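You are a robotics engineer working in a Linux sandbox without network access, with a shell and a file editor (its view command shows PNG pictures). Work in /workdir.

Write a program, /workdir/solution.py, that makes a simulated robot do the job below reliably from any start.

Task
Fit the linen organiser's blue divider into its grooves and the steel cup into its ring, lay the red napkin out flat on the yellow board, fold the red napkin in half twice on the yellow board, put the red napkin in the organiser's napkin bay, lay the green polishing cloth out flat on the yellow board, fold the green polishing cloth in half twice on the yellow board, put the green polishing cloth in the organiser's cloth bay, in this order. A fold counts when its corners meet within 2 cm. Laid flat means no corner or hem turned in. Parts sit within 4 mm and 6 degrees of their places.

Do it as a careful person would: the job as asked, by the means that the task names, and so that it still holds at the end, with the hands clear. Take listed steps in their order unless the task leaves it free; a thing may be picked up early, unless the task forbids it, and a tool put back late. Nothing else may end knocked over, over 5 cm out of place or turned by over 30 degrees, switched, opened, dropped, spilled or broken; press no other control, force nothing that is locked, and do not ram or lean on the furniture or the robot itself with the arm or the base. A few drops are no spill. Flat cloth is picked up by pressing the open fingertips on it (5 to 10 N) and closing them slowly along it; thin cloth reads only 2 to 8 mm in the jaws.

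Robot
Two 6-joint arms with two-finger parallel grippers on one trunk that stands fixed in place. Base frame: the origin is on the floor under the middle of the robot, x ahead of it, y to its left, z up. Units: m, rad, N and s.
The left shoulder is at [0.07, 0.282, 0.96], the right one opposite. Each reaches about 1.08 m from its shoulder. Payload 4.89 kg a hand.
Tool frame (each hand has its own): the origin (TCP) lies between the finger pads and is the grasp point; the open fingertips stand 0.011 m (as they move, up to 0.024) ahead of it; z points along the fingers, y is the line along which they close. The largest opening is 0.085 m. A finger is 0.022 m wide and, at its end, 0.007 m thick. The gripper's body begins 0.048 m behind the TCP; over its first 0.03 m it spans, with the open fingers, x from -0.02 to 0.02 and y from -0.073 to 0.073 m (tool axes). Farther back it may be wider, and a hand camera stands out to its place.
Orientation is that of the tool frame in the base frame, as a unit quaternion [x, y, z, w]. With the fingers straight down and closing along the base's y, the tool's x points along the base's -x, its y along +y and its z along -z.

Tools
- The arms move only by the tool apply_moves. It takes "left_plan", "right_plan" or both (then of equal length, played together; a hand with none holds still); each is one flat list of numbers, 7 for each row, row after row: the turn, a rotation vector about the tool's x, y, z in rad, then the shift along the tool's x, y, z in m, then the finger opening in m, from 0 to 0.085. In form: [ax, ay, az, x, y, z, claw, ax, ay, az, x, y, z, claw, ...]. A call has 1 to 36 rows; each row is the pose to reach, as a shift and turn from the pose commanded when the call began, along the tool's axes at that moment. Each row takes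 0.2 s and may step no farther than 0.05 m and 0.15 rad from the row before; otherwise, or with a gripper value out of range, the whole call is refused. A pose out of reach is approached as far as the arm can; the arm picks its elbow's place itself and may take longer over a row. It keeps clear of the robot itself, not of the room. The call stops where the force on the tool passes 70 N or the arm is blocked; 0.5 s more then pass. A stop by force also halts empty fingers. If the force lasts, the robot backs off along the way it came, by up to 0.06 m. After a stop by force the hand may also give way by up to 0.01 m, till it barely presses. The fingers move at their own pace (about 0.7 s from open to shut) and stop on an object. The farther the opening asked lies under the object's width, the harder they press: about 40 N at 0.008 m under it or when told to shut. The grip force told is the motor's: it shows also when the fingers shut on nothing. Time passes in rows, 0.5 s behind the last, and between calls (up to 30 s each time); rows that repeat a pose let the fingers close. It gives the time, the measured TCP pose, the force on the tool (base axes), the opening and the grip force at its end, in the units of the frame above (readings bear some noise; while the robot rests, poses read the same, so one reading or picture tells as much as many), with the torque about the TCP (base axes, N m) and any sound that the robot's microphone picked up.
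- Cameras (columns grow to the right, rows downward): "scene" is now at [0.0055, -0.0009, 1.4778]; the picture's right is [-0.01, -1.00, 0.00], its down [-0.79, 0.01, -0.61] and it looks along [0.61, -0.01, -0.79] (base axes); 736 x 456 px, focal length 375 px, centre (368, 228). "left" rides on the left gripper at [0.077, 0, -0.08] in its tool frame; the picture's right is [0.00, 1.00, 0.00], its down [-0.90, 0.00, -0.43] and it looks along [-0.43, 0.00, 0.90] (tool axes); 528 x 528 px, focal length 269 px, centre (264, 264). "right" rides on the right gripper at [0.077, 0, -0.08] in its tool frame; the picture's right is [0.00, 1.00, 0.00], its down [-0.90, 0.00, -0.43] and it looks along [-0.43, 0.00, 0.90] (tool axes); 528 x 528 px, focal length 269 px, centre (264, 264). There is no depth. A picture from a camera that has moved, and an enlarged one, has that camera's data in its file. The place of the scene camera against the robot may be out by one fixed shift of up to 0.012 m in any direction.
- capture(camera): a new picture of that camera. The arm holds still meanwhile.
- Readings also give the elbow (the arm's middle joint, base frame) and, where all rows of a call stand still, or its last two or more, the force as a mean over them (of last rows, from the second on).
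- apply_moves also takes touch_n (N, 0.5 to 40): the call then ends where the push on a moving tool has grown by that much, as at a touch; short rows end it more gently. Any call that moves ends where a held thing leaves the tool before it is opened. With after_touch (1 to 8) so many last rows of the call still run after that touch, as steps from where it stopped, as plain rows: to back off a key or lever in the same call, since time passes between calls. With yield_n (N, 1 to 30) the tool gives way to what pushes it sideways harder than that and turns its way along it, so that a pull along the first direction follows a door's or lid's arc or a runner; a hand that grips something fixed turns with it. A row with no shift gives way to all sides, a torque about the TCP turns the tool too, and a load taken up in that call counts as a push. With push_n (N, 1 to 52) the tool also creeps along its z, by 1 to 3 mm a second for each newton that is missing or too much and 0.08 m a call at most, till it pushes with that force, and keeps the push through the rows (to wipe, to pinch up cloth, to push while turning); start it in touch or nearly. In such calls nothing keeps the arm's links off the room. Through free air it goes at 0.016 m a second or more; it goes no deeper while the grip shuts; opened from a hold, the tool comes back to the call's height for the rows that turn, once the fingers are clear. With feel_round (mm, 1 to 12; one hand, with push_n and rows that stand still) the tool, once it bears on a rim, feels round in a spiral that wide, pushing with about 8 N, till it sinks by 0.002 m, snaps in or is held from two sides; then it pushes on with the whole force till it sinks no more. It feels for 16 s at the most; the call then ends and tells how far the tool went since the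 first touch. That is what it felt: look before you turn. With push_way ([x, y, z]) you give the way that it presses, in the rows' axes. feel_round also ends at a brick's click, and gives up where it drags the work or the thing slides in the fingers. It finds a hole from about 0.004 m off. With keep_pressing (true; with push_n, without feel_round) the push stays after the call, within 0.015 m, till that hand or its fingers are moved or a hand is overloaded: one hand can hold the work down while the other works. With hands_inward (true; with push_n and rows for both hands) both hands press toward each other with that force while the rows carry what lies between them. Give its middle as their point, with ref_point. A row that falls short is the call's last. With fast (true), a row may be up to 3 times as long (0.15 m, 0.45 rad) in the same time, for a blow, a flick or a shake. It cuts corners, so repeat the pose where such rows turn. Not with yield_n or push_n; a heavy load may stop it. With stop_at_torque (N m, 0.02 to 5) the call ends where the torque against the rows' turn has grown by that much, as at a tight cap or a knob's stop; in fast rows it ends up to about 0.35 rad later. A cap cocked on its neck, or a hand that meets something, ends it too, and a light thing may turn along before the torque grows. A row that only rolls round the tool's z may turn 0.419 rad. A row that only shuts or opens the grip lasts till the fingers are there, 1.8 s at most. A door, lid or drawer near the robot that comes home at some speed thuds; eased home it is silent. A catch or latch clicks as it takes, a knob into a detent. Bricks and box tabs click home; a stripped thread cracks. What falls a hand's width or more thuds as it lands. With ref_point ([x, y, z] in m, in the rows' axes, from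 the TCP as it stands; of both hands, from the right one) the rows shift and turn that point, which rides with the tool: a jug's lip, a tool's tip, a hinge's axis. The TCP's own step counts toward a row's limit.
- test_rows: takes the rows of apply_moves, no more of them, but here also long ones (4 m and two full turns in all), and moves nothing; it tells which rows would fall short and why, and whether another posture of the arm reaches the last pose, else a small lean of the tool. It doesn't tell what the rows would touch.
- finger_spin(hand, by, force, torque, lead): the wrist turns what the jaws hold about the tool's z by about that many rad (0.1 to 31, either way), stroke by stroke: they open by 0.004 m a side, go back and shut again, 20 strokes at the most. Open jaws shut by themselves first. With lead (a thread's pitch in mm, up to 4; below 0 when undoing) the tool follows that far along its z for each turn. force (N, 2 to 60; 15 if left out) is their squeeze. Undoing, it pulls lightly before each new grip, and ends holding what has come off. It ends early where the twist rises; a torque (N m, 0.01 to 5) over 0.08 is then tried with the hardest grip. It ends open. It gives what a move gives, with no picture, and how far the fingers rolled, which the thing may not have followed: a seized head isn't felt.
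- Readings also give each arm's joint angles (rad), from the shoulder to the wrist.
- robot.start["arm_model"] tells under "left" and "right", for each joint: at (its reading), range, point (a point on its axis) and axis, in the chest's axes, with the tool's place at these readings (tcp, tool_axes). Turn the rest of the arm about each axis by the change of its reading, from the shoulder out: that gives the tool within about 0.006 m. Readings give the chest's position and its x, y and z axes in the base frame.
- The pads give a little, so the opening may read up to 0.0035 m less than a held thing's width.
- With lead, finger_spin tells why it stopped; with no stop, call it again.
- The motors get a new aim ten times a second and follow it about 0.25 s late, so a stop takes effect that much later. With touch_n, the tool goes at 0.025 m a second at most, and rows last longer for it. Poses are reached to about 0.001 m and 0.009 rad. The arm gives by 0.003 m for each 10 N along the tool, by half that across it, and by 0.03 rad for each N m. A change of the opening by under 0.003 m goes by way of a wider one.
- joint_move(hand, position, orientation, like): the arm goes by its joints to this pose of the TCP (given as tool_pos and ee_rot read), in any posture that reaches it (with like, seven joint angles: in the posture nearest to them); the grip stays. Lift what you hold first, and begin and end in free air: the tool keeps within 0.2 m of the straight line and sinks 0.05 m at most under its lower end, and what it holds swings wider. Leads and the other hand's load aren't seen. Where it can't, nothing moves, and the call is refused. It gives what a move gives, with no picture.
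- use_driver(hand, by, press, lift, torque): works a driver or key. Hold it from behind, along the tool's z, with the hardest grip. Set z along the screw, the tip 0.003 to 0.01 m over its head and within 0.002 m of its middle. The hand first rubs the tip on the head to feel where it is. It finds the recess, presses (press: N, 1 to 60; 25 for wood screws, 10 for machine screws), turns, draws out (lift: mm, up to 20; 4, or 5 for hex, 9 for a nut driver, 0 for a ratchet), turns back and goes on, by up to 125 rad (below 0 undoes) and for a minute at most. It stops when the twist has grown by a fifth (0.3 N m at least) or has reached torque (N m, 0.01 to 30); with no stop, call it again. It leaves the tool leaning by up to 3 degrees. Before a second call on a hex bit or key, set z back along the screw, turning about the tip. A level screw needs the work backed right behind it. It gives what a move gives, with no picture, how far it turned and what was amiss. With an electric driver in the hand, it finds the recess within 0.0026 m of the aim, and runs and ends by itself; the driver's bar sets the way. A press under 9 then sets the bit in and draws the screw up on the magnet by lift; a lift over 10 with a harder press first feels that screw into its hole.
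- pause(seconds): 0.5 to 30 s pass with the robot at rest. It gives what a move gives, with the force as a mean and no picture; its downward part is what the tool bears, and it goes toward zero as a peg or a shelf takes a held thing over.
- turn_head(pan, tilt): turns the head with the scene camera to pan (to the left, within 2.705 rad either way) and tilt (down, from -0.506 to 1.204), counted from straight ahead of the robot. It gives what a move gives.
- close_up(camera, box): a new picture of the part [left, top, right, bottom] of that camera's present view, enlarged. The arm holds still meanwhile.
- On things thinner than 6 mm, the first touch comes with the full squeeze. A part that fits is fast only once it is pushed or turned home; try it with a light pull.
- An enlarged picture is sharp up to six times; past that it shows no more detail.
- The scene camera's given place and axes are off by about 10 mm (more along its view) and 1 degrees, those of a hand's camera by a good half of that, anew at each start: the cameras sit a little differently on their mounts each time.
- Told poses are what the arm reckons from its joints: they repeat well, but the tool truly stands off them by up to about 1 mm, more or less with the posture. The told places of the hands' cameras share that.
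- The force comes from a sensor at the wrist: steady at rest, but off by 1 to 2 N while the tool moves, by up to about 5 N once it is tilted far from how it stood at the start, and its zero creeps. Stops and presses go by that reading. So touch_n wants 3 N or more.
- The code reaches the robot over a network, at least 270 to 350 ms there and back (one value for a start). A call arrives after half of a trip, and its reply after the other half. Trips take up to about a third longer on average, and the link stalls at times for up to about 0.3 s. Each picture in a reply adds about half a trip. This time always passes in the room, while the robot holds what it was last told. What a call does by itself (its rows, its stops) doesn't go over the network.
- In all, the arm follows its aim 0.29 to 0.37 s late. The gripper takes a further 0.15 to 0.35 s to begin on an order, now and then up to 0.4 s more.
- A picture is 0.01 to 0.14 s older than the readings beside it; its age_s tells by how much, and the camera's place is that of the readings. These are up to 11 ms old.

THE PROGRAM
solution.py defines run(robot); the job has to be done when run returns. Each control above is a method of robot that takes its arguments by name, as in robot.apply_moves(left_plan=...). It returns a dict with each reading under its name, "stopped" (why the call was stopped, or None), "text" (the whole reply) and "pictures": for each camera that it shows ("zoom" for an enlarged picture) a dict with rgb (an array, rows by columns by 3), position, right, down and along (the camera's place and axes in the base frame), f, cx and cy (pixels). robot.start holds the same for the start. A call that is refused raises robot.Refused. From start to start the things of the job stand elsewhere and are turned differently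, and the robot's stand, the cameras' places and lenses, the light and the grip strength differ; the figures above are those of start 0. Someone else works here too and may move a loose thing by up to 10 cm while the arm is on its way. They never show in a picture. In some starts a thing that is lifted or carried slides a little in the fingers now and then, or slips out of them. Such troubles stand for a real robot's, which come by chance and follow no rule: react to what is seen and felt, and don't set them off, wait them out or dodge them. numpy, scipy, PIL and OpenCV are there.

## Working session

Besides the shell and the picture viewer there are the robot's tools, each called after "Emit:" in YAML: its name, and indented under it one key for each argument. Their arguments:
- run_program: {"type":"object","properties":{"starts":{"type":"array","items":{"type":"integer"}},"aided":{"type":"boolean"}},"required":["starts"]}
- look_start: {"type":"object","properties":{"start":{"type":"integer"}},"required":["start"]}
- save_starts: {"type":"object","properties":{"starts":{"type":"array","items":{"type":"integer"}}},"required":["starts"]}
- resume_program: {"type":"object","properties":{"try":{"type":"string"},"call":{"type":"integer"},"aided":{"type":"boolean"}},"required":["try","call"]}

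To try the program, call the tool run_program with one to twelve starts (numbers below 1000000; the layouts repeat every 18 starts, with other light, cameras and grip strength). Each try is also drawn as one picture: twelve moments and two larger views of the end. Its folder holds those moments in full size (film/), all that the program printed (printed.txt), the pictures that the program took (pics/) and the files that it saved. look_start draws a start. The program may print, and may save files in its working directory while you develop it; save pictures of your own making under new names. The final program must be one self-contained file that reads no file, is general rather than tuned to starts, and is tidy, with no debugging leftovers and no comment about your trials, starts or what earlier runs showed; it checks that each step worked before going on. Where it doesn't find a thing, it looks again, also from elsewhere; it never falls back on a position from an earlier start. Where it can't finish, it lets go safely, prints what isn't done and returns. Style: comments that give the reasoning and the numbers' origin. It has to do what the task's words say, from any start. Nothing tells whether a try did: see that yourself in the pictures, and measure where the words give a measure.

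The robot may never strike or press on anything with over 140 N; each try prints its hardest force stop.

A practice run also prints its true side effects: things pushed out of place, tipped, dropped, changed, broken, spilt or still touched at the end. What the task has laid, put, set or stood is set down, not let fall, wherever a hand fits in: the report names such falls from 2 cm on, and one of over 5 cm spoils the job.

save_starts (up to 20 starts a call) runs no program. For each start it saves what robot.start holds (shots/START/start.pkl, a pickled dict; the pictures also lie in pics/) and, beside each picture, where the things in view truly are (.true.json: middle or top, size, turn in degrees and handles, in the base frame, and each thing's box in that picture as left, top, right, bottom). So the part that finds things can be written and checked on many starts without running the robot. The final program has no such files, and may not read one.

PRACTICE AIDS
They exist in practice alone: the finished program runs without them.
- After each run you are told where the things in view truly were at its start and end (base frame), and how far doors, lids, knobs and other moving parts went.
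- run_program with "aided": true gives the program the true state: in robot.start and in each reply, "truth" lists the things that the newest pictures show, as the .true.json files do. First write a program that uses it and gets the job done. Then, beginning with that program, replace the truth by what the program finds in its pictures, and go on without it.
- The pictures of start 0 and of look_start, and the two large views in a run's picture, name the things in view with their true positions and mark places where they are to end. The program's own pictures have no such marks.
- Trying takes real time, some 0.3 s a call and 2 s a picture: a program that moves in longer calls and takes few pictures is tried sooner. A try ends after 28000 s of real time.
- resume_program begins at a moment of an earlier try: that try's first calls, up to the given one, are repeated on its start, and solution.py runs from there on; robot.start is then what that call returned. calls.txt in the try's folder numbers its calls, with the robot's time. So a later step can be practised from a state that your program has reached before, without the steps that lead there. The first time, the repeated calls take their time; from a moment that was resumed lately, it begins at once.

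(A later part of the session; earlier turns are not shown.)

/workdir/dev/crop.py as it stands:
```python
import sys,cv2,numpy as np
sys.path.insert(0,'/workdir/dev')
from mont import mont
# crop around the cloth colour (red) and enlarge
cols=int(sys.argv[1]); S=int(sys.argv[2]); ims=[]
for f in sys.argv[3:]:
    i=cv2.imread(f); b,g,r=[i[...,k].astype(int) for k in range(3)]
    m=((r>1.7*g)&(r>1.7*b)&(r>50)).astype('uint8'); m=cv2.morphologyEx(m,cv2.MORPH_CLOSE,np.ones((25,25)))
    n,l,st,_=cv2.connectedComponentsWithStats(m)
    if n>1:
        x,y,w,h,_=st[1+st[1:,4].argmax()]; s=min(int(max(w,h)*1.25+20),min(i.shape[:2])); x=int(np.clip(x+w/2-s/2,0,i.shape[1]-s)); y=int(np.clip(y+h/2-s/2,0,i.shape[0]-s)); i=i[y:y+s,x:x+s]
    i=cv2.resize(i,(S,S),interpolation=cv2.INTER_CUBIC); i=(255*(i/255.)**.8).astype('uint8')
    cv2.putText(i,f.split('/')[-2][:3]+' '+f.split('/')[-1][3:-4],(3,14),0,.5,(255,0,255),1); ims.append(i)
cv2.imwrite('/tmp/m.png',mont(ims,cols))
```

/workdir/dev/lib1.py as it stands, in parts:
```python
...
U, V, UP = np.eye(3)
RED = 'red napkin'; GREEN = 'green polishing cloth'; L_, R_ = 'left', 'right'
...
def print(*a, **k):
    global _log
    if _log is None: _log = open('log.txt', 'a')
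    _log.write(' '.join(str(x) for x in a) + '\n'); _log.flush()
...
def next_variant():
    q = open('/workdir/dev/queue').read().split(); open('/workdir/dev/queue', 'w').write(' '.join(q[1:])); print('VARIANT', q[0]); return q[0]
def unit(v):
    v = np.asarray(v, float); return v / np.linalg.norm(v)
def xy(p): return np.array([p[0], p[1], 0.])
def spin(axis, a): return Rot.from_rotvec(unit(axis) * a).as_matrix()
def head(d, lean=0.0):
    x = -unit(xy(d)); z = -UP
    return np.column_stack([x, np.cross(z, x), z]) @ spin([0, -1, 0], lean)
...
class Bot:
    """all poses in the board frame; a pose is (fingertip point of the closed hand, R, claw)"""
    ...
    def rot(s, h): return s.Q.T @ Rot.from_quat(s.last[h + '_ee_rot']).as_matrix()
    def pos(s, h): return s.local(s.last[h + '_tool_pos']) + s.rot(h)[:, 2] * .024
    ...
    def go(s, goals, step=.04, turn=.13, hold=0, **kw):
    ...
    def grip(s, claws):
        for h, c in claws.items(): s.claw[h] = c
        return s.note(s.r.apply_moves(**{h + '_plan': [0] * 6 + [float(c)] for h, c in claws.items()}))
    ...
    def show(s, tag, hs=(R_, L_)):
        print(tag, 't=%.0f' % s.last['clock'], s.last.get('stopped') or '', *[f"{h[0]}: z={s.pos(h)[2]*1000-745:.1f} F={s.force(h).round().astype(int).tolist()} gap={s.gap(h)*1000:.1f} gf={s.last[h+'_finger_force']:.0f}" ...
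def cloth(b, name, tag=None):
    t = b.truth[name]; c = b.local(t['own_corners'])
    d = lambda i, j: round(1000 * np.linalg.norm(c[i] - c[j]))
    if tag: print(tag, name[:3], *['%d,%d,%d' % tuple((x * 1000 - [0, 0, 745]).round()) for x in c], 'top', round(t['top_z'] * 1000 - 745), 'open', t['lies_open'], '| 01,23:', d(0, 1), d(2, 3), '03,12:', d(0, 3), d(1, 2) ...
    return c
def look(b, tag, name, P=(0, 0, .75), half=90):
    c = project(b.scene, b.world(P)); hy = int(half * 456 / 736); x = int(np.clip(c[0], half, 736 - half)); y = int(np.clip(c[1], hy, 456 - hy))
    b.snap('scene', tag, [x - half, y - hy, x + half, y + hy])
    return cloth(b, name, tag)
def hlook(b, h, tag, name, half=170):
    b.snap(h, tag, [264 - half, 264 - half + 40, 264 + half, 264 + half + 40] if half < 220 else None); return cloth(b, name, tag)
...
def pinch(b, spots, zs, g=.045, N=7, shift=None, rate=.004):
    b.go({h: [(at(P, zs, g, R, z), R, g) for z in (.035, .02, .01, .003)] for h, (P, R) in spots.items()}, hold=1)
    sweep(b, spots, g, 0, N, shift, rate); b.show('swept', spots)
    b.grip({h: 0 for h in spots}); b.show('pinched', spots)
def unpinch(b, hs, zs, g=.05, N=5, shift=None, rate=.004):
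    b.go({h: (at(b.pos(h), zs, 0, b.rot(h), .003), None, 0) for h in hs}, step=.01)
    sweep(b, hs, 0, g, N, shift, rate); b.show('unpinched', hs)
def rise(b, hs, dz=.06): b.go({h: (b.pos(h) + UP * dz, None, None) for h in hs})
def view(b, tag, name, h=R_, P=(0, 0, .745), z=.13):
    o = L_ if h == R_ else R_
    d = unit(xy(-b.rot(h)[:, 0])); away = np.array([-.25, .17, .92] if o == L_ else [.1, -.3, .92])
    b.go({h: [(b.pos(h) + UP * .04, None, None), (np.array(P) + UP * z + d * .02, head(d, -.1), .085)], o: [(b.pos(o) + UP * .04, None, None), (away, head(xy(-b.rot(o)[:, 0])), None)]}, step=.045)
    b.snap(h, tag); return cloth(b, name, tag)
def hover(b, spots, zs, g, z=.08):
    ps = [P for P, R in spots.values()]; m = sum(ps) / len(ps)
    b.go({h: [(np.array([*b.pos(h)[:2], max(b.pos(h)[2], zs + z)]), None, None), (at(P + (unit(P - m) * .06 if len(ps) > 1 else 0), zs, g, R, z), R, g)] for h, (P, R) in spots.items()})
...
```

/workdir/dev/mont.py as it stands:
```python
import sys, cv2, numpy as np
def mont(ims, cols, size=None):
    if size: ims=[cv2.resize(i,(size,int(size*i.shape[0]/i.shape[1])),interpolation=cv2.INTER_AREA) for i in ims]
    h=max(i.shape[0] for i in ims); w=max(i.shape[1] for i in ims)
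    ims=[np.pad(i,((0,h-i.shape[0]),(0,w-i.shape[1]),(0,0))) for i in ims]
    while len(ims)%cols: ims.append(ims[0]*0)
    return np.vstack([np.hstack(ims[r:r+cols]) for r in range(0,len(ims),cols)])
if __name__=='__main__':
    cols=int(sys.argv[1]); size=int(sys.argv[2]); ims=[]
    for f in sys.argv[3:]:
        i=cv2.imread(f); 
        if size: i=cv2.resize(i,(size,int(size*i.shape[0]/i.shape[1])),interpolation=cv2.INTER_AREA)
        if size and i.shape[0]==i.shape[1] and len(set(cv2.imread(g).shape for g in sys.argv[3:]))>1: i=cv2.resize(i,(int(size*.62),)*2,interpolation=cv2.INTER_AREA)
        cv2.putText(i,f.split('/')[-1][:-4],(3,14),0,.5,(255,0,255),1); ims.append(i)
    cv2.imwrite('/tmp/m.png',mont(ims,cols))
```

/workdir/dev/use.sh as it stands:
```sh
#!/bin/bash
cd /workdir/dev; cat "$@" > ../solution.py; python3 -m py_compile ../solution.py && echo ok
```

```bash
cd /workdir; cat > dev/last.sh <<'E'
#!/bin/bash
# usage: last.sh N cols size [glob] [grep]
cd /workdir; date
fs=""
for d in $(ls -d runs/* | tail -$1); do echo == $d; cat $d/log.txt | grep -E "${5:-.}" | cut -c1-200; tail -5 $d/printed.txt; fs="$fs $(ls -tr $d/${4:-my_*}.png)"; done
python3 dev/crop.py $2 $3 $fs
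E
dev/last.sh 3 6 320
```

```text
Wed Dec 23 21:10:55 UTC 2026
== runs/012_start13
VARIANT edge,.04
a red 51,-133,0 52,-118,5 40,118,7 39,118,0 top 14 open 0.49 | 01,23: 16 7 03,12: 251 236 02,13: 251 237
slid t=76  r: z=-5.0 F=[-1, 1, 4] gap=60.8 gf=1
b red 52,-189,-46 48,-201,-32 41,27,7 40,28,0 top 14 open 0.46 | 01,23: 19 7 03,12: 221 231 02,13: 222 231
  TEXT right hand out of reach, approached as far as the arm can: row 19 (row 19: joint 4 at its end (1 is at the shoulder); short by 0.009 m and 0.035 rad)
  TEXT right hand out of reach, approached as far as the arm can: row 1 (row 1: joint 4 at its end (1 is at the shoulder); short by 0.024 m and 0.07 rad)
sandwich t=88  r: z=25.4 F=[1, -1, -1] gap=0.0 gf=17
c0 red 52,-189,-46 48,-201,-31 41,27,7 40,28,0 top 14 open 0.46 | 01,23: 20 7 03,12: 221 231 02,13: 222 231
  TEXT right hand out of reach, approached as far as the arm can: row 2 (row 2: joint 4 at its end (1 is at the shoulder); short by 0.009 m and 0.035 rad)
c1 red 52,-189,-46 48,-201,-31 41,27,7 40,28,0 top 14 open 0.46 | 01,23: 20 7 03,12: 221 231 02,13: 222 231
  TEXT right hand out of reach, approached as far as the arm can: row 28 (row 28: joint 3 at its end (1 is at the shoulder); short by 0.012 m and 0.017 rad)
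c2 red 52,-189,-46 48,-201,-31 41,27,7 40,28,0 top 14 open 0.46 | 01,23: 20 7 03,12: 221 231 02,13: 222 231
  TEXT right hand out of reach, approached as far as the arm can: row 1 (row 1: joint 3 at its end (1 is at the shoulder); short by 0.005 m and 0.0 rad)
  TEXT right hand out of reach, approached as far as the arm can: row 1 (row 1: joint 3 at its end (1 is at the shoulder); short by 0.021 m and 0.0 rad)
d red 52,-189,-46 48,-201,-31 41,27,7 40,28,0 top 14 open 0.46 | 01,23: 20 7 03,12: 221 231 02,13: 222 231
== runs/013_start13
VARIANT par
a red 51,-133,0 52,-118,5 40,118,7 39,118,0 top 14 open 0.49 | 01,23: 16 7 03,12: 251 236 02,13: 251 237
swept t=84  r: z=3.0 F=[-2, 0, 8] gap=3.6 gf=23 l: z=2.7 F=[2, 0, 8] gap=3.1 gf=3
pinched t=85  r: z=3.0 F=[-2, 0, 8] gap=3.6 gf=22 l: z=2.7 F=[2, 1, 8] gap=3.1 gf=3
c85_7 red 52,-90,0 47,-81,4 45,73,7 40,75,0 top 37 open 0.33 | 01,23: 10 9 03,12: 165 154 02,13: 163 157
d85_7 red 52,-132,0 47,-124,6 44,113,6 38,115,0 top 15 open 0.51 | 01,23: 11 8 03,12: 247 237 02,13: 246 239
swept t=111  r: z=2.2 F=[1, 0, 15] gap=4.5 gf=6 l: z=2.4 F=[2, 0, 16] gap=3.6 gf=7
pinched t=112  r: z=2.2 F=[0, 0, 15] gap=4.5 gf=6 l: z=2.4 F=[2, 0, 16] gap=3.6 gf=7
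c85_15 red 53,-90,0 48,-81,7 51,74,5 40,77,0 top 40 open 0.34 | 01,23: 13 12 03,12: 167 154 02,13: 163 158
d85_15 red 53,-118,0 50,-108,5 48,100,6 40,103,0 top 28 open 0.46 | 01,23: 11 11 03,12: 222 209 02,13: 219 212
swept t=137  r: z=2.9 F=[-1, 0, 15] gap=8.7 gf=17 l: z=2.6 F=[0, -1, 16] gap=3.1 gf=2
pinched t=138  r: z=2.9 F=[-1, -1, 15] gap=8.7 gf=16 l: z=2.6 F=[0, -1, 17] gap=3.1 gf=3
c60_15 red 53,-91,0 49,-80,5 49,76,6 40,81,0 top 38 open 0.34 | 01,23: 13 12 03,12: 172 156 02,13: 168 161
d60_15 red 53,-95,0 49,-86,4 54,81,6 45,86,0 top 39 open 0.4 | 01,23: 11 12 03,12: 181 166 02,13: 176 171
swept t=258  r: z=-37.5 F=[2, -1, 26] gap=87.9 gf=0 l: z=-37.4 F=[0, 0, 18] gap=87.9 gf=0
pinched t=259  r: z=-37.5 F=[3, -2, 26] gap=87.9 gf=0 l: z=-37.4 F=[-5, -1, 30] gap=87.9 gf=0
c60_25 red 56,-64,0 49,-61,1 55,55,9 47,58,-1 top 40 open 0.28 | 01,23: 7 13 03,12: 123 116 02,13: 120 119
  TEXT stopped in row 2 (left hand): the held thing left the tool; the commanded pose is now the measured one
d60_25 red 52,-74,0 45,-76,6 45,91,7 42,73,0 top 45 open 0.36 | 01,23: 10 19 03,12: 147 166 02,13: 164 149
== runs/014_start13
VARIANT iron
a red -86,-142,0 157,-109,1 149,118,5 -98,110,0 top 12 open 1.0 | 01,23: 245 248 03,12: 252 227 02,13: 350 336
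a red -86,-142,0 157,-109,1 149,118,5 -98,110,0 top 12 open 1.0 | 01,23: 245 248 03,12: 252 227 02,13: 350 336
slid t=50  r: z=0.2 F=[-1, 2, 5] gap=0.0 gf=18 l: z=1.0 F=[1, -6, 9] gap=0.0 gf=15
tense red -76,-139,0 156,-105,-1 143,136,6 -103,110,0 top 13 open 1.0 | 01,23: 234 247 03,12: 250 242 02,13: 351 336
b7 red -74,-139,0 167,-91,2 141,138,6 -103,110,0 top 7 open 1.0 | 01,23: 246 246 03,12: 251 230 02,13: 351 337
slid t=63  r: z=-0.1 F=[-1, 9, 22] gap=0.0 gf=18 l: z=0.7 F=[1, -4, 20] gap=0.0 gf=16
tense red -54,-136,0 171,-71,-4 127,157,14 -111,110,0 top 14 open 1.0 | 01,23: 234 243 03,12: 252 233 02,13: 344 335
b20 red -54,-136,0 171,-69,-4 126,157,14 -112,109,0 top 14 open 1.0 | 01,23: 235 243 03,12: 251 231 02,13: 344 334
```

View /tmp/m.png

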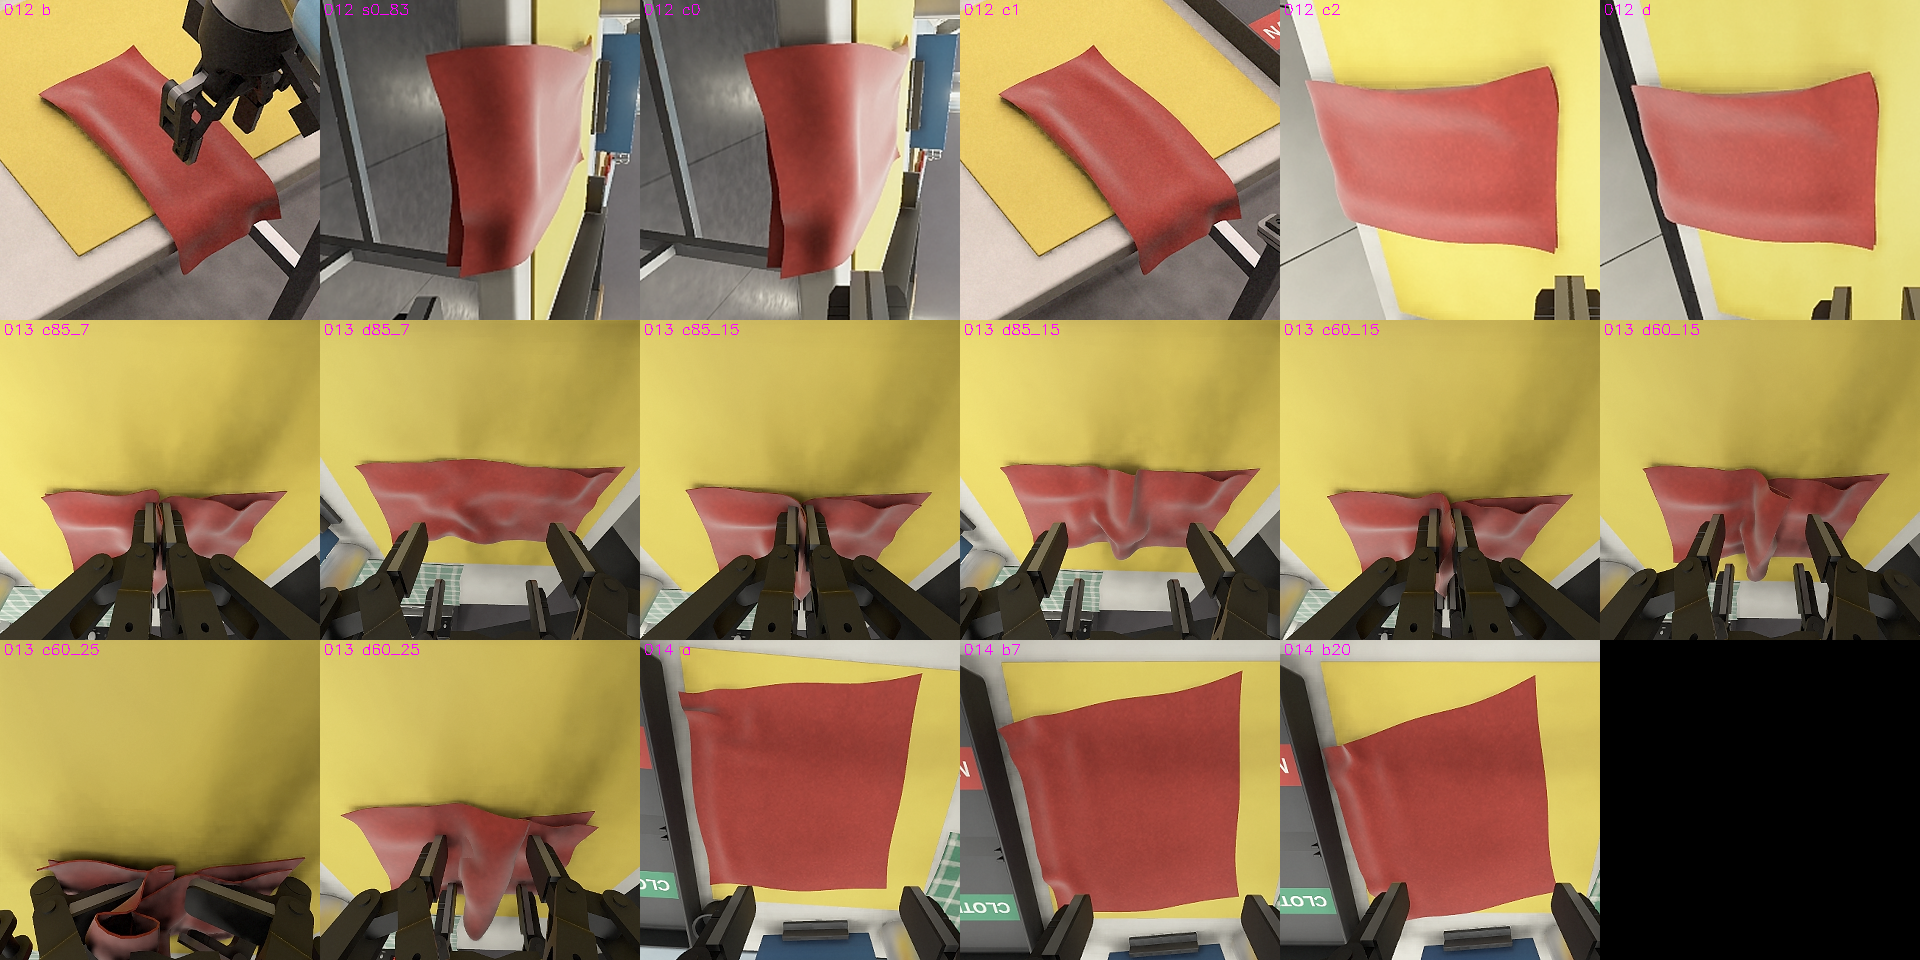

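```bash
cd /workdir
cat > dev/e10.py <<'E'
def laydown(b, name, hs, n, H, end, tag, roll=.6, zend=.012, ridge=.04, gap=.02):
    tp = {h: b.pos(h) for h in hs}; Rs = {h: b.rot(h) for h in hs}; axis = np.cross(-UP, n)
    def pose(h, x, z, r, c=0): return (tp[h] + n * x + UP * z, spin(axis, r) @ Rs[h], c)
    b.go({h: [pose(h, 0, H + .02, 0), pose(h, end + H + .05, H + .02, 0)] for h in hs}, step=.015, hold=2)
    b.show('up', hs); look(b, tag + '1_up', name)
    path = [(H + .04, H - .004, 0), (H + .01, H - .012, .3), (H * .55, H * .5, .7), (0, zend, 1)]
    b.go({h: [pose(h, end + x, z, r * roll) for x, z, r in path] for h in hs}, step=.012)
    hlook(b, hs[0], tag + '2_down', name, 264); b.show('down', hs)
    b.grip({h: gap for h in hs}); hlook(b, hs[0], tag + '3_open', name, 264)
    b.go({h: [pose(h, end - ridge - .01, zend + .012, roll, gap), pose(h, end - ridge - .025, .07, roll, gap)] for h in hs}, step=.01)
def run(robot):
    b = Bot(robot); X = next_variant().split(',')
    c = cloth(b, RED, 'a')
    m = c.mean(0); e0 = (c[0] + c[1]) / 2; e1 = (c[2] + c[3]) / 2; w = unit(xy(e1 - e0)); n = np.cross(w, UP)
    g = float(X[0]); sp = {R_: (xy(m) - n * .016, head(-n, .22)), L_: (xy(m) - n * .1, head(n, .22))}
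    hover(b, sp, ZB, g); pinch(b, sp, ZB + .001, g); cloth(b, RED, 'p')
    laydown(b, RED, [R_, L_], w, .125 - g / 2, -.02, 'c', ridge=g / 2, roll=float(X[1]))
    c = view(b, 'd', RED)
    m = xy(c.mean(0)); ctr = m - w * .06 - n * .06
    if X[2] == 'u': sp = {R_: (ctr, head(-w))}
    if X[2] == 'v': sp = {R_: (ctr, head(n))}
    if X[2] == 's': sp = {R_: (ctr - w * .035, head(n))}
    hover(b, sp, ZB, .085); pinch(b, sp, ZB + .004, .085); hlook(b, R_, 'e', RED, 264)
    rise(b, [R_], .08); b.go({R_: (None, None, None)}, hold=3); look(b, 'f', RED); b.show('up', [R_])
    b.go({R_: (b.pos(R_) - UP * .06, None, None)}, step=.01); unpinch(b, [R_], ZB + .004, .085)
    view(b, 'g', RED)
E
dev/use.sh lib1.py e10.py; echo .085,.6,u .085,.6,v .07,.7,s > dev/queue
```

```text
ok
```

Emit:
resume_program:
  try: "006_start13"
  call: 22
  aided: true

```text
start 13: the program ran to its end; ended at 131 s after 27 calls; force stops 0; side effects: none; picture: runs/015_start13/film.png
truly, at the start (base frame, m): divider middle [0.826, 0.169, 0.773], turned -39.0 degrees; straw cup middle [0.732, 0.253, 0.775], turned 137.0 degrees; red napkin middle [0.433, 0.167, 0.739], its own corners [[0.251, 0.179, 0.734], [0.425, 0.002, 0.71], [0.605, 0.154, 0.746], [0.443, 0.341, 0.738]], 100% lying open; yellow board top [0.686, 0.025, 0.744], turned -45.0 degrees; organiser's napkin bay top [0.834, -0.194, 0.745], turned -45.0 degrees; green polishing cloth middle [0.593, 0.34, 0.739], its own corners [[0.408, 0.34, 0.721], [0.581, 0.156, 0.742], [0.774, 0.335, 0.741], [0.595, 0.504, 0.705]], 100% lying open; organiser's cloth bay top [0.957, -0.071, 0.745], turned -45.0 degrees; measure leaflet middle [0.92, 0.565, 0.873], turned 45.0 degrees; divider rest middle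 [0.826, 0.169, 0.75], turned -39.0 degrees; linen organiser middle [0.875, -0.111, 0.757], turned -45.0 degrees; valve spring middle [0.969, 0.205, 0.763], turned 135.0 degrees; plunger middle [1.025, 0.262, 0.777], turned 135.0 degrees
truly, at the end (base frame, m): divider middle [0.826, 0.169, 0.773], turned -39.0 degrees; straw cup middle [0.732, 0.253, 0.775], turned 137.0 degrees; red napkin middle [0.622, 0.179, 0.764], its own corners [[0.612, 0.159, 0.748], [0.586, 0.134, 0.745], [0.63, 0.141, 0.745], [0.601, 0.182, 0.742]], 24% lying open; yellow board top [0.686, 0.025, 0.744], turned -45.0 degrees; organiser's napkin bay top [0.834, -0.194, 0.745], turned -45.0 degrees; green polishing cloth middle [0.594, 0.34, 0.739], its own corners [[0.414, 0.333, 0.712], [0.583, 0.157, 0.741], [0.774, 0.335, 0.741], [0.595, 0.505, 0.706]], 100% lying open; organiser's cloth bay top [0.957, -0.071, 0.745], turned -45.0 degrees; divider rest middle [0.826, 0.169, 0.75], turned -39.0 degrees; measure leaflet middle [0.92, 0.565, 0.873], turned 45.0 degrees; linen organiser middle [0.875, -0.111, 0.757], turned -45.0 degrees
```

Emit:
resume_program:
  try: "006_start13"
  call: 22
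  aided: true

```text
start 13: the program ran to its end; ended at 132 s after 27 calls; force stops 0; side effects: none; picture: runs/016_start13/film.png
truly, at the start (base frame, m): divider middle [0.826, 0.169, 0.773], turned -39.0 degrees; straw cup middle [0.732, 0.253, 0.775], turned 137.0 degrees; red napkin middle [0.433, 0.167, 0.739], its own corners [[0.251, 0.179, 0.734], [0.425, 0.002, 0.71], [0.605, 0.154, 0.746], [0.443, 0.341, 0.738]], 100% lying open; yellow board top [0.686, 0.025, 0.744], turned -45.0 degrees; organiser's napkin bay top [0.834, -0.194, 0.745], turned -45.0 degrees; green polishing cloth middle [0.593, 0.34, 0.739], its own corners [[0.408, 0.34, 0.721], [0.581, 0.156, 0.742], [0.774, 0.335, 0.741], [0.595, 0.504, 0.705]], 100% lying open; organiser's cloth bay top [0.957, -0.071, 0.745], turned -45.0 degrees; measure leaflet middle [0.92, 0.565, 0.873], turned 45.0 degrees; divider rest middle [0.826, 0.169, 0.75], turned -39.0 degrees; linen organiser middle [0.875, -0.111, 0.757], turned -45.0 degrees; valve spring middle [0.969, 0.205, 0.763], turned 135.0 degrees; plunger middle [1.025, 0.262, 0.777], turned 135.0 degrees
truly, at the end (base frame, m): divider middle [0.826, 0.169, 0.773], turned -39.0 degrees; straw cup middle [0.732, 0.253, 0.775], turned 137.0 degrees; red napkin middle [0.669, 0.045, 0.75], its own corners [[0.749, 0.064, 0.745], [0.74, 0.046, 0.745], [0.749, 0.038, 0.752], [0.749, 0.059, 0.747]], 27% lying open; yellow board top [0.686, 0.025, 0.744], turned -45.0 degrees; organiser's napkin bay top [0.834, -0.194, 0.745], turned -45.0 degrees; green polishing cloth middle [0.594, 0.34, 0.739], its own corners [[0.414, 0.333, 0.712], [0.583, 0.157, 0.741], [0.774, 0.335, 0.741], [0.595, 0.505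, 0.706]], 100% lying open; organiser's cloth bay top [0.957, -0.071, 0.745], turned -45.0 degrees; divider rest middle [0.826, 0.169, 0.75], turned -39.0 degrees; linen organiser middle [0.875, -0.111, 0.757], turned -45.0 degrees; chamber seal middle [1.029, 0.145, 0.761], turned 135.0 degrees; measure leaflet middle [0.92, 0.565, 0.873], turned 45.0 degrees; drying board middle [1.029, 0.202, 0.756], turned 45.0 degrees
```

Emit:
resume_program:
  try: "006_start13"
  call: 22
  aided: true

```text
start 13: the program ran to its end; ended at 137 s after 27 calls; force stops 0; side effects: none; picture: runs/017_start13/film.png
truly, at the start (base frame, m): divider middle [0.826, 0.169, 0.773], turned -39.0 degrees; straw cup middle [0.732, 0.253, 0.775], turned 137.0 degrees; red napkin middle [0.433, 0.167, 0.739], its own corners [[0.251, 0.179, 0.734], [0.425, 0.002, 0.71], [0.605, 0.154, 0.746], [0.443, 0.341, 0.738]], 100% lying open; yellow board top [0.686, 0.025, 0.744], turned -45.0 degrees; organiser's napkin bay top [0.834, -0.194, 0.745], turned -45.0 degrees; green polishing cloth middle [0.593, 0.34, 0.739], its own corners [[0.408, 0.34, 0.721], [0.581, 0.156, 0.742], [0.774, 0.335, 0.741], [0.595, 0.504, 0.705]], 100% lying open; organiser's cloth bay top [0.957, -0.071, 0.745], turned -45.0 degrees; measure leaflet middle [0.92, 0.565, 0.873], turned 45.0 degrees; divider rest middle [0.826, 0.169, 0.75], turned -39.0 degrees; linen organiser middle [0.875, -0.111, 0.757], turned -45.0 degrees; valve spring middle [0.969, 0.205, 0.763], turned 135.0 degrees; plunger middle [1.025, 0.262, 0.777], turned 135.0 degrees
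truly, at the end (base frame, m): divider middle [0.826, 0.169, 0.773], turned -39.0 degrees; straw cup middle [0.732, 0.253, 0.775], turned 137.0 degrees; red napkin middle [0.668, 0.034, 0.75], its own corners [[0.729, 0.081, 0.745], [0.729, 0.053, 0.745], [0.751, 0.04, 0.753], [0.754, 0.037, 0.745]], 28% lying open; yellow board top [0.686, 0.025, 0.744], turned -45.0 degrees; organiser's napkin bay top [0.834, -0.194, 0.745], turned -45.0 degrees; green polishing cloth middle [0.594, 0.34, 0.739], its own corners [[0.414, 0.333, 0.712], [0.583, 0.157, 0.741], [0.774, 0.335, 0.741], [0.595, 0.505, 0.706]], 100% lying open; organiser's cloth bay top [0.957, -0.071, 0.745], turned -45.0 degrees; divider rest middle [0.826, 0.169, 0.75], turned -39.0 degrees; linen organiser middle [0.875, -0.111, 0.757], turned -45.0 degrees; chamber seal middle [1.029, 0.145, 0.761], turned 135.0 degrees; measure leaflet middle [0.92, 0.565, 0.873], turned 45.0 degrees; drying board middle [1.029, 0.202, 0.756], turned 45.0 degrees
```

```bash
cd /workdir; dev/last.sh 3 7 280
```

```text
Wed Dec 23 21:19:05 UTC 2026
== runs/015_start13
VARIANT .085,.6,u
a red 51,-133,0 52,-118,5 40,118,7 39,118,0 top 14 open 0.49 | 01,23: 16 7 03,12: 251 236 02,13: 251 237
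swept t=79  r: z=3.3 F=[-2, 0, 8] gap=5.3 gf=23 l: z=2.7 F=[2, 0, 8] gap=2.8 gf=22
pinched t=80  r: z=3.3 F=[-2, 0, 8] gap=5.3 gf=22 l: z=2.7 F=[2, 0, 8] gap=2.8 gf=22
p red 52,-93,0 50,-81,6 43,74,5 39,77,0 top 38 open 0.33 | 01,23: 14 7 03,12: 171 156 02,13: 168 159
up t=85  r: z=101.3 F=[0, 0, 0] gap=4.8 gf=22 l: z=101.9 F=[0, 0, 0] gap=2.8 gf=22
c1_up red 32,112,3 28,102,17 42,120,22 35,117,9 top 133 open 0.1 | 01,23: 18 16 03,12: 8 24 02,13: 23 18
c2_down red 28,70,0 35,51,0 43,57,9 32,69,1 top 42 open 0.23 | 01,23: 21 18 03,12: 5 13 02,13: 22 18
down t=90  r: z=15.6 F=[0, -1, -1] gap=4.5 gf=22 l: z=13.9 F=[1, 2, 1] gap=2.8 gf=22
c3_open red 29,70,0 36,52,0 48,58,6 34,68,0 top 41 open 0.25 | 01,23: 20 18 03,12: 5 15 02,13: 23 16
d red -147,42,3 -148,6,0 -122,42,0 -171,51,-3 top 67 open 0.24 | 01,23: 36 50 03,12: 26 45 02,13: 26 50
  TEXT right hand out of reach, approached as far as the arm can: row 12 (row 12: joint 6 at its end (1 is at the shoulder); short by 0.014 m and 0.122 rad)
  TEXT right hand out of reach, approached as far as the arm can: row 1 (row 1: joint 6 at its end (1 is at the shoulder); short by 0.025 m and 0.122 rad)
swept t=111  r: z=6.4 F=[0, 0, 0] gap=0.0 gf=16
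pinched t=112  r: z=6.6 F=[0, 0, 0] gap=0.0 gf=16
e red -147,42,3 -148,6,0 -122,42,0 -171,51,-3 top 67 open 0.24 | 01,23: 36 50 03,12: 26 45 02,13: 26 50
f red -147,42,3 -148,6,0 -122,42,0 -171,51,-3 top 67 open 0.24 | 01,23: 36 50 03,12: 26 45 02,13: 26 50
up t=116  r: z=86.6 F=[0, 0, 0] gap=0.0 gf=16
unpinched t=128  r: z=-17.1 F=[0, -1, 6] gap=86.8 gf=2
  TEXT right hand out of reach, approached as far as the arm can: row 2 (row 2: joint 6 at its end (1 is at the shoulder); short by 0.032 m and 0.017 rad)
g red -147,42,3 -148,6,0 -122,42,0 -171,51,-3 top 67 open 0.24 | 01,23: 36 50 03,12: 26 45 02,13: 26 50
== runs/016_start13
VARIANT .085,.6,v
a red 51,-133,0 52,-118,5 40,118,7 39,118,0 top 14 open 0.49 | 01,23: 16 7 03,12: 251 236 02,13: 251 237
swept t=79  r: z=3.3 F=[-2, 0, 8] gap=5.3 gf=23 l: z=2.7 F=[2, 0, 8] gap=2.8 gf=22
pinched t=80  r: z=3.3 F=[-2, 0, 8] gap=5.3 gf=22 l: z=2.7 F=[2, 0, 8] gap=2.8 gf=22
p red 52,-93,0 50,-81,6 43,74,5 39,77,0 top 38 open 0.33 | 01,23: 14 7 03,12: 171 156 02,13: 168 159
up t=85  r: z=101.3 F=[0, 0, 0] gap=4.8 gf=22 l: z=101.9 F=[0, 0, 0] gap=2.8 gf=22
c1_up red 32,112,3 28,102,17 42,120,22 35,117,9 top 133 open 0.1 | 01,23: 18 16 03,12: 8 24 02,13: 23 18
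c2_down red 28,70,0 35,51,0 43,57,9 32,69,1 top 42 open 0.23 | 01,23: 21 18 03,12: 5 13 02,13: 22 18
down t=90  r: z=15.6 F=[0, -1, -1] gap=4.5 gf=22 l: z=13.9 F=[1, 2, 1] gap=2.8 gf=22
c3_open red 29,70,0 36,52,0 48,58,6 34,68,0 top 41 open 0.25 | 01,23: 20 18 03,12: 5 15 02,13: 23 16
d red 27,69,0 34,51,0 45,59,6 30,67,0 top 31 open 0.28 | 01,23: 20 18 03,12: 4 14 02,13: 21 17
  TEXT right hand out of reach, approached as far as the arm can: row 10 (row 10: joint 6 at its end (1 is at the shoulder); short by 0.003 m and 0.122 rad)
  TEXT right hand out of reach, approached as far as the arm can: row 1 (row 1: joint 6 at its end (1 is at the shoulder); short by 0.005 m and 0.122 rad)
swept t=112  r: z=43.2 F=[0, -1, 0] gap=0.0 gf=17
pinched t=113  r: z=43.4 F=[0, -1, -1] gap=0.0 gf=17
e red 27,69,0 34,51,0 45,59,6 30,67,0 top 31 open 0.28 | 01,23: 20 18 03,12: 4 14 02,13: 21 17
f red 27,69,0 34,51,0 45,59,6 30,67,0 top 31 open 0.28 | 01,23: 20 18 03,12: 4 14 02,13: 21 17
up t=117  r: z=123.2 F=[0, 0, -1] gap=0.0 gf=17
unpinched t=129  r: z=-11.7 F=[0, 0, 5] gap=86.5 gf=0
  TEXT right hand out of reach, approached as far as the arm can: row 3 (row 3: joint 6 at its end (1 is at the shoulder); short by 0.024 m and 0.017 rad)
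g red 17,72,0 23,53,0 35,54,7 21,69,2 top 30 open 0.27 | 01,23: 20 22 03,12: 5 14 02,13: 27 16
== runs/017_start13
VARIANT .07,.7,s
a red 51,-133,0 52,-118,5 40,118,7 39,118,0 top 14 open 0.49 | 01,23: 16 7 03,12: 251 236 02,13: 251 237
swept t=85  r: z=2.8 F=[0, -2, 6] gap=3.9 gf=8 l: z=2.8 F=[1, 1, 7] gap=7.3 gf=8
pinched t=86  r: z=2.8 F=[0, -2, 6] gap=3.9 gf=6 l: z=2.8 F=[1, 1, 7] gap=7.3 gf=8
p red 52,-99,0 49,-87,4 54,81,5 49,83,0 top 42 open 0.37 | 01,23: 13 7 03,12: 182 168 02,13: 180 170
up t=91  r: z=108.5 F=[0, -1, 0] gap=3.1 gf=5 l: z=109.3 F=[0, 0, 0] gap=2.5 gf=21
c1_up red -1,105,2 11,93,26 36,134,21 33,129,17 top 138 open 0.14 | 01,23: 29 7 03,12: 43 48 02,13: 50 42
c2_down red -6,69,0 9,50,0 41,68,5 37,65,0 top 39 open 0.26 | 01,23: 24 7 03,12: 43 37 02,13: 48 31
down t=96  r: z=15.2 F=[0, -1, -1] gap=3.1 gf=5 l: z=14.4 F=[1, 4, 2] gap=2.5 gf=22
c3_open red -7,69,0 10,51,0 40,69,5 37,65,0 top 38 open 0.27 | 01,23: 25 7 03,12: 44 36 02,13: 48 30
d red -8,69,0 9,50,0 40,64,6 37,62,0 top 30 open 0.28 | 01,23: 26 7 03,12: 47 35 02,13: 49 30
  TEXT right hand out of reach, approached as far as the arm can: row 10 (row 10: joint 6 at its end (1 is at the shoulder); short by 0.003 m and 0.14 rad)
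  TEXT right hand out of reach, approached as far as the arm can: row 1 (row 1: joint 6 at its end (1 is at the shoulder); short by 0.005 m and 0.122 rad)
swept t=117  r: z=41.8 F=[0, 0, 0] gap=0.0 gf=16
pinched t=118  r: z=42.0 F=[0, 0, 0] gap=0.0 gf=17
e red -8,69,0 9,50,0 40,64,6 37,62,0 top 30 open 0.28 | 01,23: 26 7 03,12: 47 35 02,13: 49 30
f red -8,69,0 9,50,0 40,64,6 37,62,0 top 30 open 0.28 | 01,23: 26 7 03,12: 47 35 02,13: 49 30
up t=122  r: z=122.3 F=[0, 0, -1] gap=0.0 gf=16
unpinched t=134  r: z=-13.9 F=[0, -1, 5] gap=86.8 gf=0
  TEXT right hand out of reach, approached as far as the arm can: row 3 (row 3: joint 6 at its end (1 is at the shoulder); short by 0.012 m and 0.017 rad)
g red -9,70,0 11,50,0 35,57,8 40,57,0 top 27 open 0.28 | 01,23: 28 9 03,12: 51 27 02,13: 47 30
```

View /tmp/m.png

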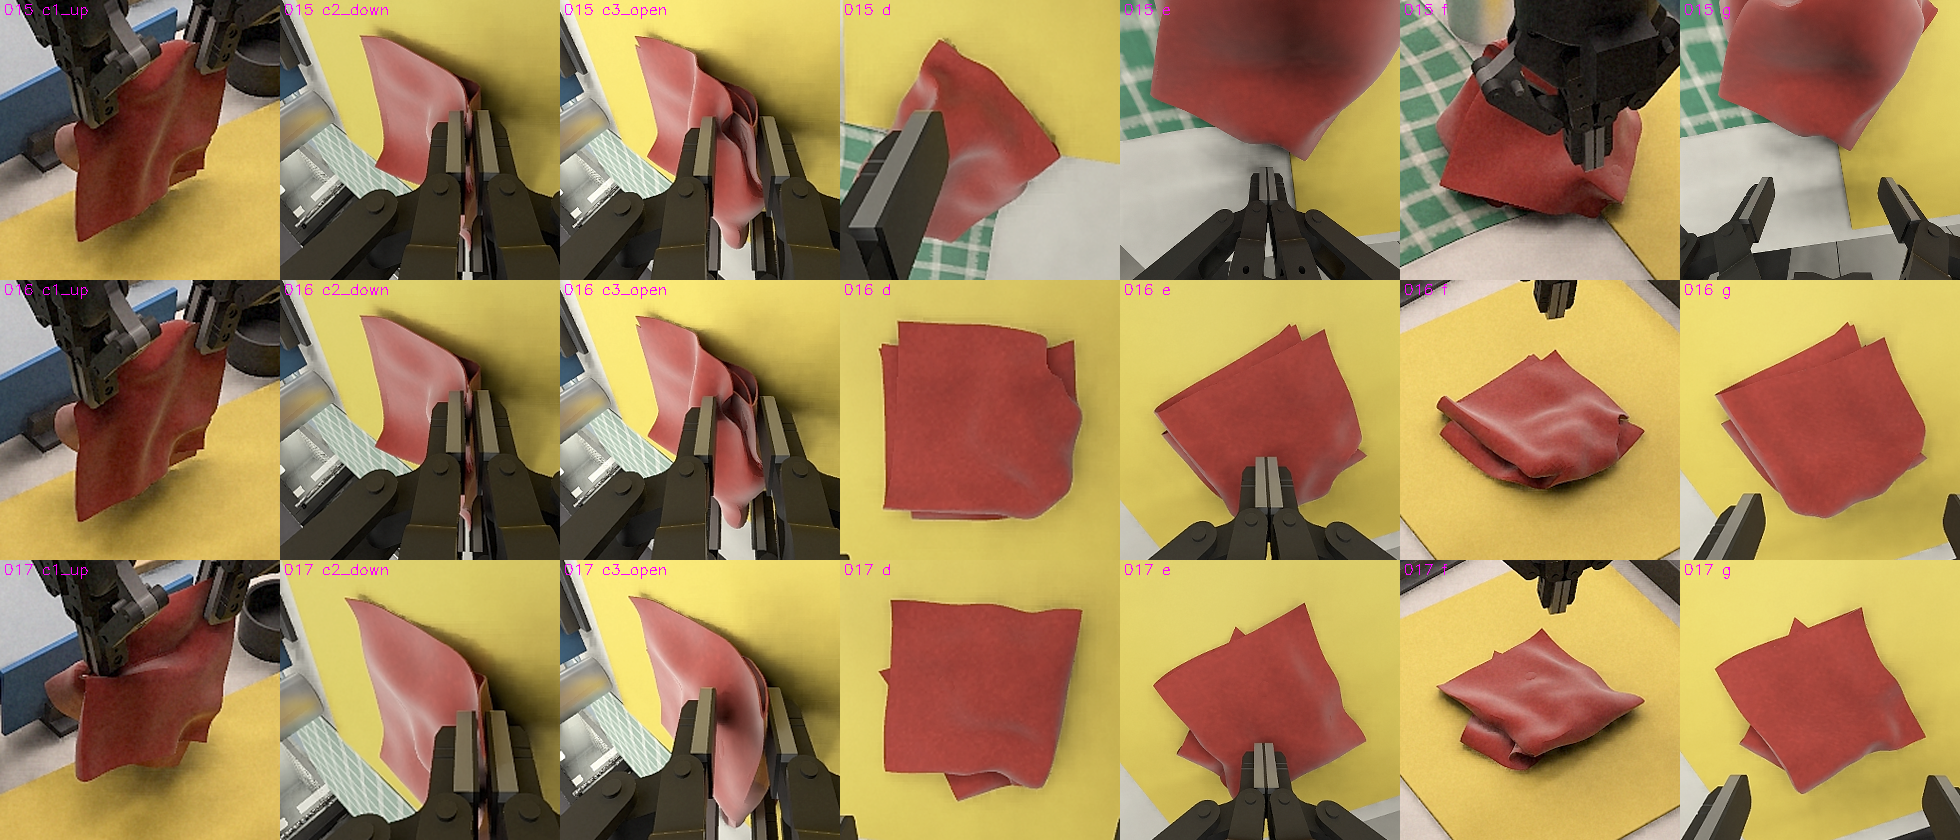

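```bash
cd /workdir
python3 - <<'E'
import pickle,numpy as np
s=pickle.load(open('shots/13/start.pkl','rb'))
print(list(s.keys()))
m=s['arm_model']
for h in m:
    print(h)
    v=m[h]
    if isinstance(v,dict):
        for k in v:
            if isinstance(v[k],list) and isinstance(v[k][0],dict):
                for j in v[k]: print('   ',j)
            else: print('  ',k,v[k])
    else: print(v)
print(s['text'][:1500])
for k in s:
    if k not in('arm_model','pictures','text','truth'): print(k,s[k])
print({k:v for k,v in s['pictures']['right'].items() if k!='rgb'})
E
```

```text
['stopped', 'text', 'clock', 'left_tool_pos', 'left_ee_rot', 'left_ft_force', 'left_torque', 'left_finger_gap', 'left_finger_force', 'left_joint angles', 'left_elbow', 'right_tool_pos', 'right_ee_rot', 'right_ft_force', 'right_torque', 'right_finger_gap', 'right_finger_force', 'right_joint angles', 'right_elbow', 'chest position', 'chest axes', 'head pan, tilt', 'pictures', 'arm_model']
left
   at [-0.16616, 0.34732, 0.0, 1.40639, 1.75371, 1.57045, -0.16633]
   range [[-2.96706, 2.96706], [-1.65806, 1.95477], [0.0, 0.0], [0.03491, 2.86234], [-1.15192, 4.76475], [-2.96706, 2.96706], [-3.05433, 3.05433]]
   point [[0.06, 0.42, 0.0], [0.0828, 0.2839, 0.0], [0.0828, 0.2839, 0.0], [0.2038, 0.437, 0.3996], [0.584, 0.5008, 0.3283], [0.605, 0.3756, 0.3283], [0.7036, 0.3921, 0.2283]]
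   axis [[0.0, 0.0, -1.0], [-0.1655, 0.9862, 0.0], [0.0, 0.0, 0.0], [-0.1655, 0.9862, 0.0], [0.1655, -0.9862, 0.0], [0.9862, 0.1655, 0.0], [0.0, 0.0003, 1.0]]
   slides [False, False, False, False, False, False, False]
   tcp [0.7036, 0.392, 0.0863]
   tool_axes [[-1.0, 0.0001, 0.0], [0.0001, 1.0, -0.0003], [0.0, -0.0003, -1.0]]
right
   at [0.34767, 0.25429, 0.0, 1.69175, 1.94587, 1.56975, 0.34767]
   range [[-2.96706, 2.96706], [-1.65806, 1.95477], [0.0, 0.0], [0.03491, 2.86234], [-1.15192, 4.76475], [-2.96706, 2.96706], [-3.05433, 3.05433]]
   point [[0.06, -0.42, 0.0], [0.013, -0.2903, 0.0], [0.013, -0.2903, 0.0], [0.1582, -0.377, 0.4113], [0.501, -0.2527, 0.2676], [0.4578, -0.1333, 0.2676], [0.5517, -0.0991, 0.1676]]
   axis [[0.0, 0.0, 1.0], [-0.3408, 0.9401, 0.0], [0.0, 0.0, 0.0], [-0.3408, 0.9401, 0.0], [0.3408, -0.9401, 0.0], [-0.9401, -0.3408, 0.0001], [-0.0005, 0.001, -1.0]]
   slides [False, False, False, False, False, False, False]
   tcp [0.5517, -0.099, 0.0256]
   tool_axes [[-1.0, -0.0001, 0.0005], [-0.0001, 1.0, 0.001], [-0.0005, 0.001, -1.0]]
clock: 0.0
left_tool_pos: [0.7036, 0.392, 1.0464]
left_ee_rot: [0.0, 1.0, 0.0, 0.0]
left_ft_force: [0.0, 0.0, 0.0]
left_torque: [0.0, 0.0, 0.0]
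left_finger_gap: 0.0851
left_finger_force: 0.0
left_joint angles: [-0.166, 0.347, 0.0, 1.407, 1.754, 1.571, -0.166]
left_elbow: [0.2042, 0.4369, 1.3599]
right_tool_pos: [0.5516, -0.0989, 0.9856]
right_ee_rot: [0.0, 1.0, 0.001, 0.0]
right_ft_force: [0.0, 0.0, 0.0]
right_torque: [0.0, 0.0, 0.0]
right_finger_gap: 0.0851
right_finger_force: 0.0
right_joint angles: [0.347, 0.255, 0.0, 1.691, 1.946, 1.569, 0.347]
right_elbow: [0.158, -0.3771, 1.371]
chest position: [-0.0001, 0.0, 0.96]
chest axes: [[1.0, 0.0, 0.0], [0.0, 1.0, 0.0], [0.0, 0.0, 1.0]]
head pan, tilt: [0.223, 0.948]
stopped None
clock 0.0
left_tool_pos [0.7036, 0.392, 1.0464]
left_ee_rot [0.0, 1.0, 0.0, 0.0]
left_ft_force [0.0, 0.0, 0.0]
left_torque [0.0, 0.0, 0.0]
left_finger_gap 0.0851
left_finger_force 0.0
left_joint angles [-0.166, 0.347, 0.0, 1.407, 1.754, 1.571, -0.166]
left_elbow [0.2042, 0.4369, 1.3599]
right_tool_pos [0.5516, -0.0989, 0.9856]
right_ee_rot [0.0, 1.0, 0.001, 0.0]
right_ft_force [0.0, 0.0, 0.0]
right_torque [0.0, 0.0, 0.0]
right_finger_gap 0.0851
right_finger_force 0.0
right_joint angles [0.347, 0.255, 0.0, 1.691, 1.946, 1.569, 0.347]
right_elbow [0.158, -0.3771, 1.371]
chest position [-0.0001, 0.0, 0.96]
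chest axes [[1.0, 0.0, 0.0], [0.0, 1.0, 0.0], [0.0, 0.0, 1.0]]
head pan, tilt [0.223, 0.948]
{'position': array([ 0.4743, -0.0987,  1.0655]), 'right': array([-7.e-04,  1.e+00,  1.e-03]), 'down': array([9.030e-01, 2.000e-04, 4.295e-01]), 'along': array([ 0.4295,  0.0013, -0.903 ]), 'f': 269.4, 'cx': 264.0, 'cy': 264.0, 'age_s': 0.023}
```

```bash
cd /workdir; cat runs/016_start13/calls.txt | tr '\n' ';'; ls runs/015_start13/film; python3 dev/mont.py 3 640 $(ls runs/015_start13/film/* | sed -n '6,8p')
```

```text
1 4.3 s apply_moves;2 6.1 s apply_moves;3 7.7 s apply_moves;4 19.1 s apply_moves;5 19.5 s close_up;6 21.2 s apply_moves;7 25.6 s apply_moves;8 26.8 s apply_moves;9 30.6 s apply_moves;10 32.1 s apply_moves;11 32.5 s close_up;12 34.3 s apply_moves;13 35.9 s apply_moves;14 37.5 s apply_moves;15 47.1 s apply_moves;16 47.5 s close_up;17 51.5 s apply_moves;18 51.9 s close_up;19 57.5 s apply_moves;20 57.8 s close_up;21 62.3 s apply_moves;22 62.6 s close_up;23 63.2 s capture;24 67.4 s apply_moves;25 69.6 s apply_moves;26 79.3 s apply_moves;27 80.5 s apply_moves;28 84.9 s apply_moves;29 85.3 s close_up;30 89.6 s apply_moves;31 89.9 s capture;32 91.7 s apply_moves;33 92.1 s capture;34 95.4 s apply_moves;35 99.1 s apply_moves;36 99.8 s capture;37 103.9 s apply_moves;38 105.1 s apply_moves;39 111.9 s apply_moves;40 113.0 s apply_moves;41 113.3 s capture;42 114.9 s apply_moves;43 116.8 s apply_moves;44 117.3 s close_up;45 119.6 s apply_moves;46 121.9 s apply_moves;47 129.3 s apply_moves;48 131.1 s apply_moves;49 131.4 s capture;00_62s.png
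01_63s.png
02_70s.png
03_79s.png
04_85s.png
05_90s.png
06_95s.png
07_103s.png
08_111s.png
09_119s.png
10_128s.png
11_131s.png
```

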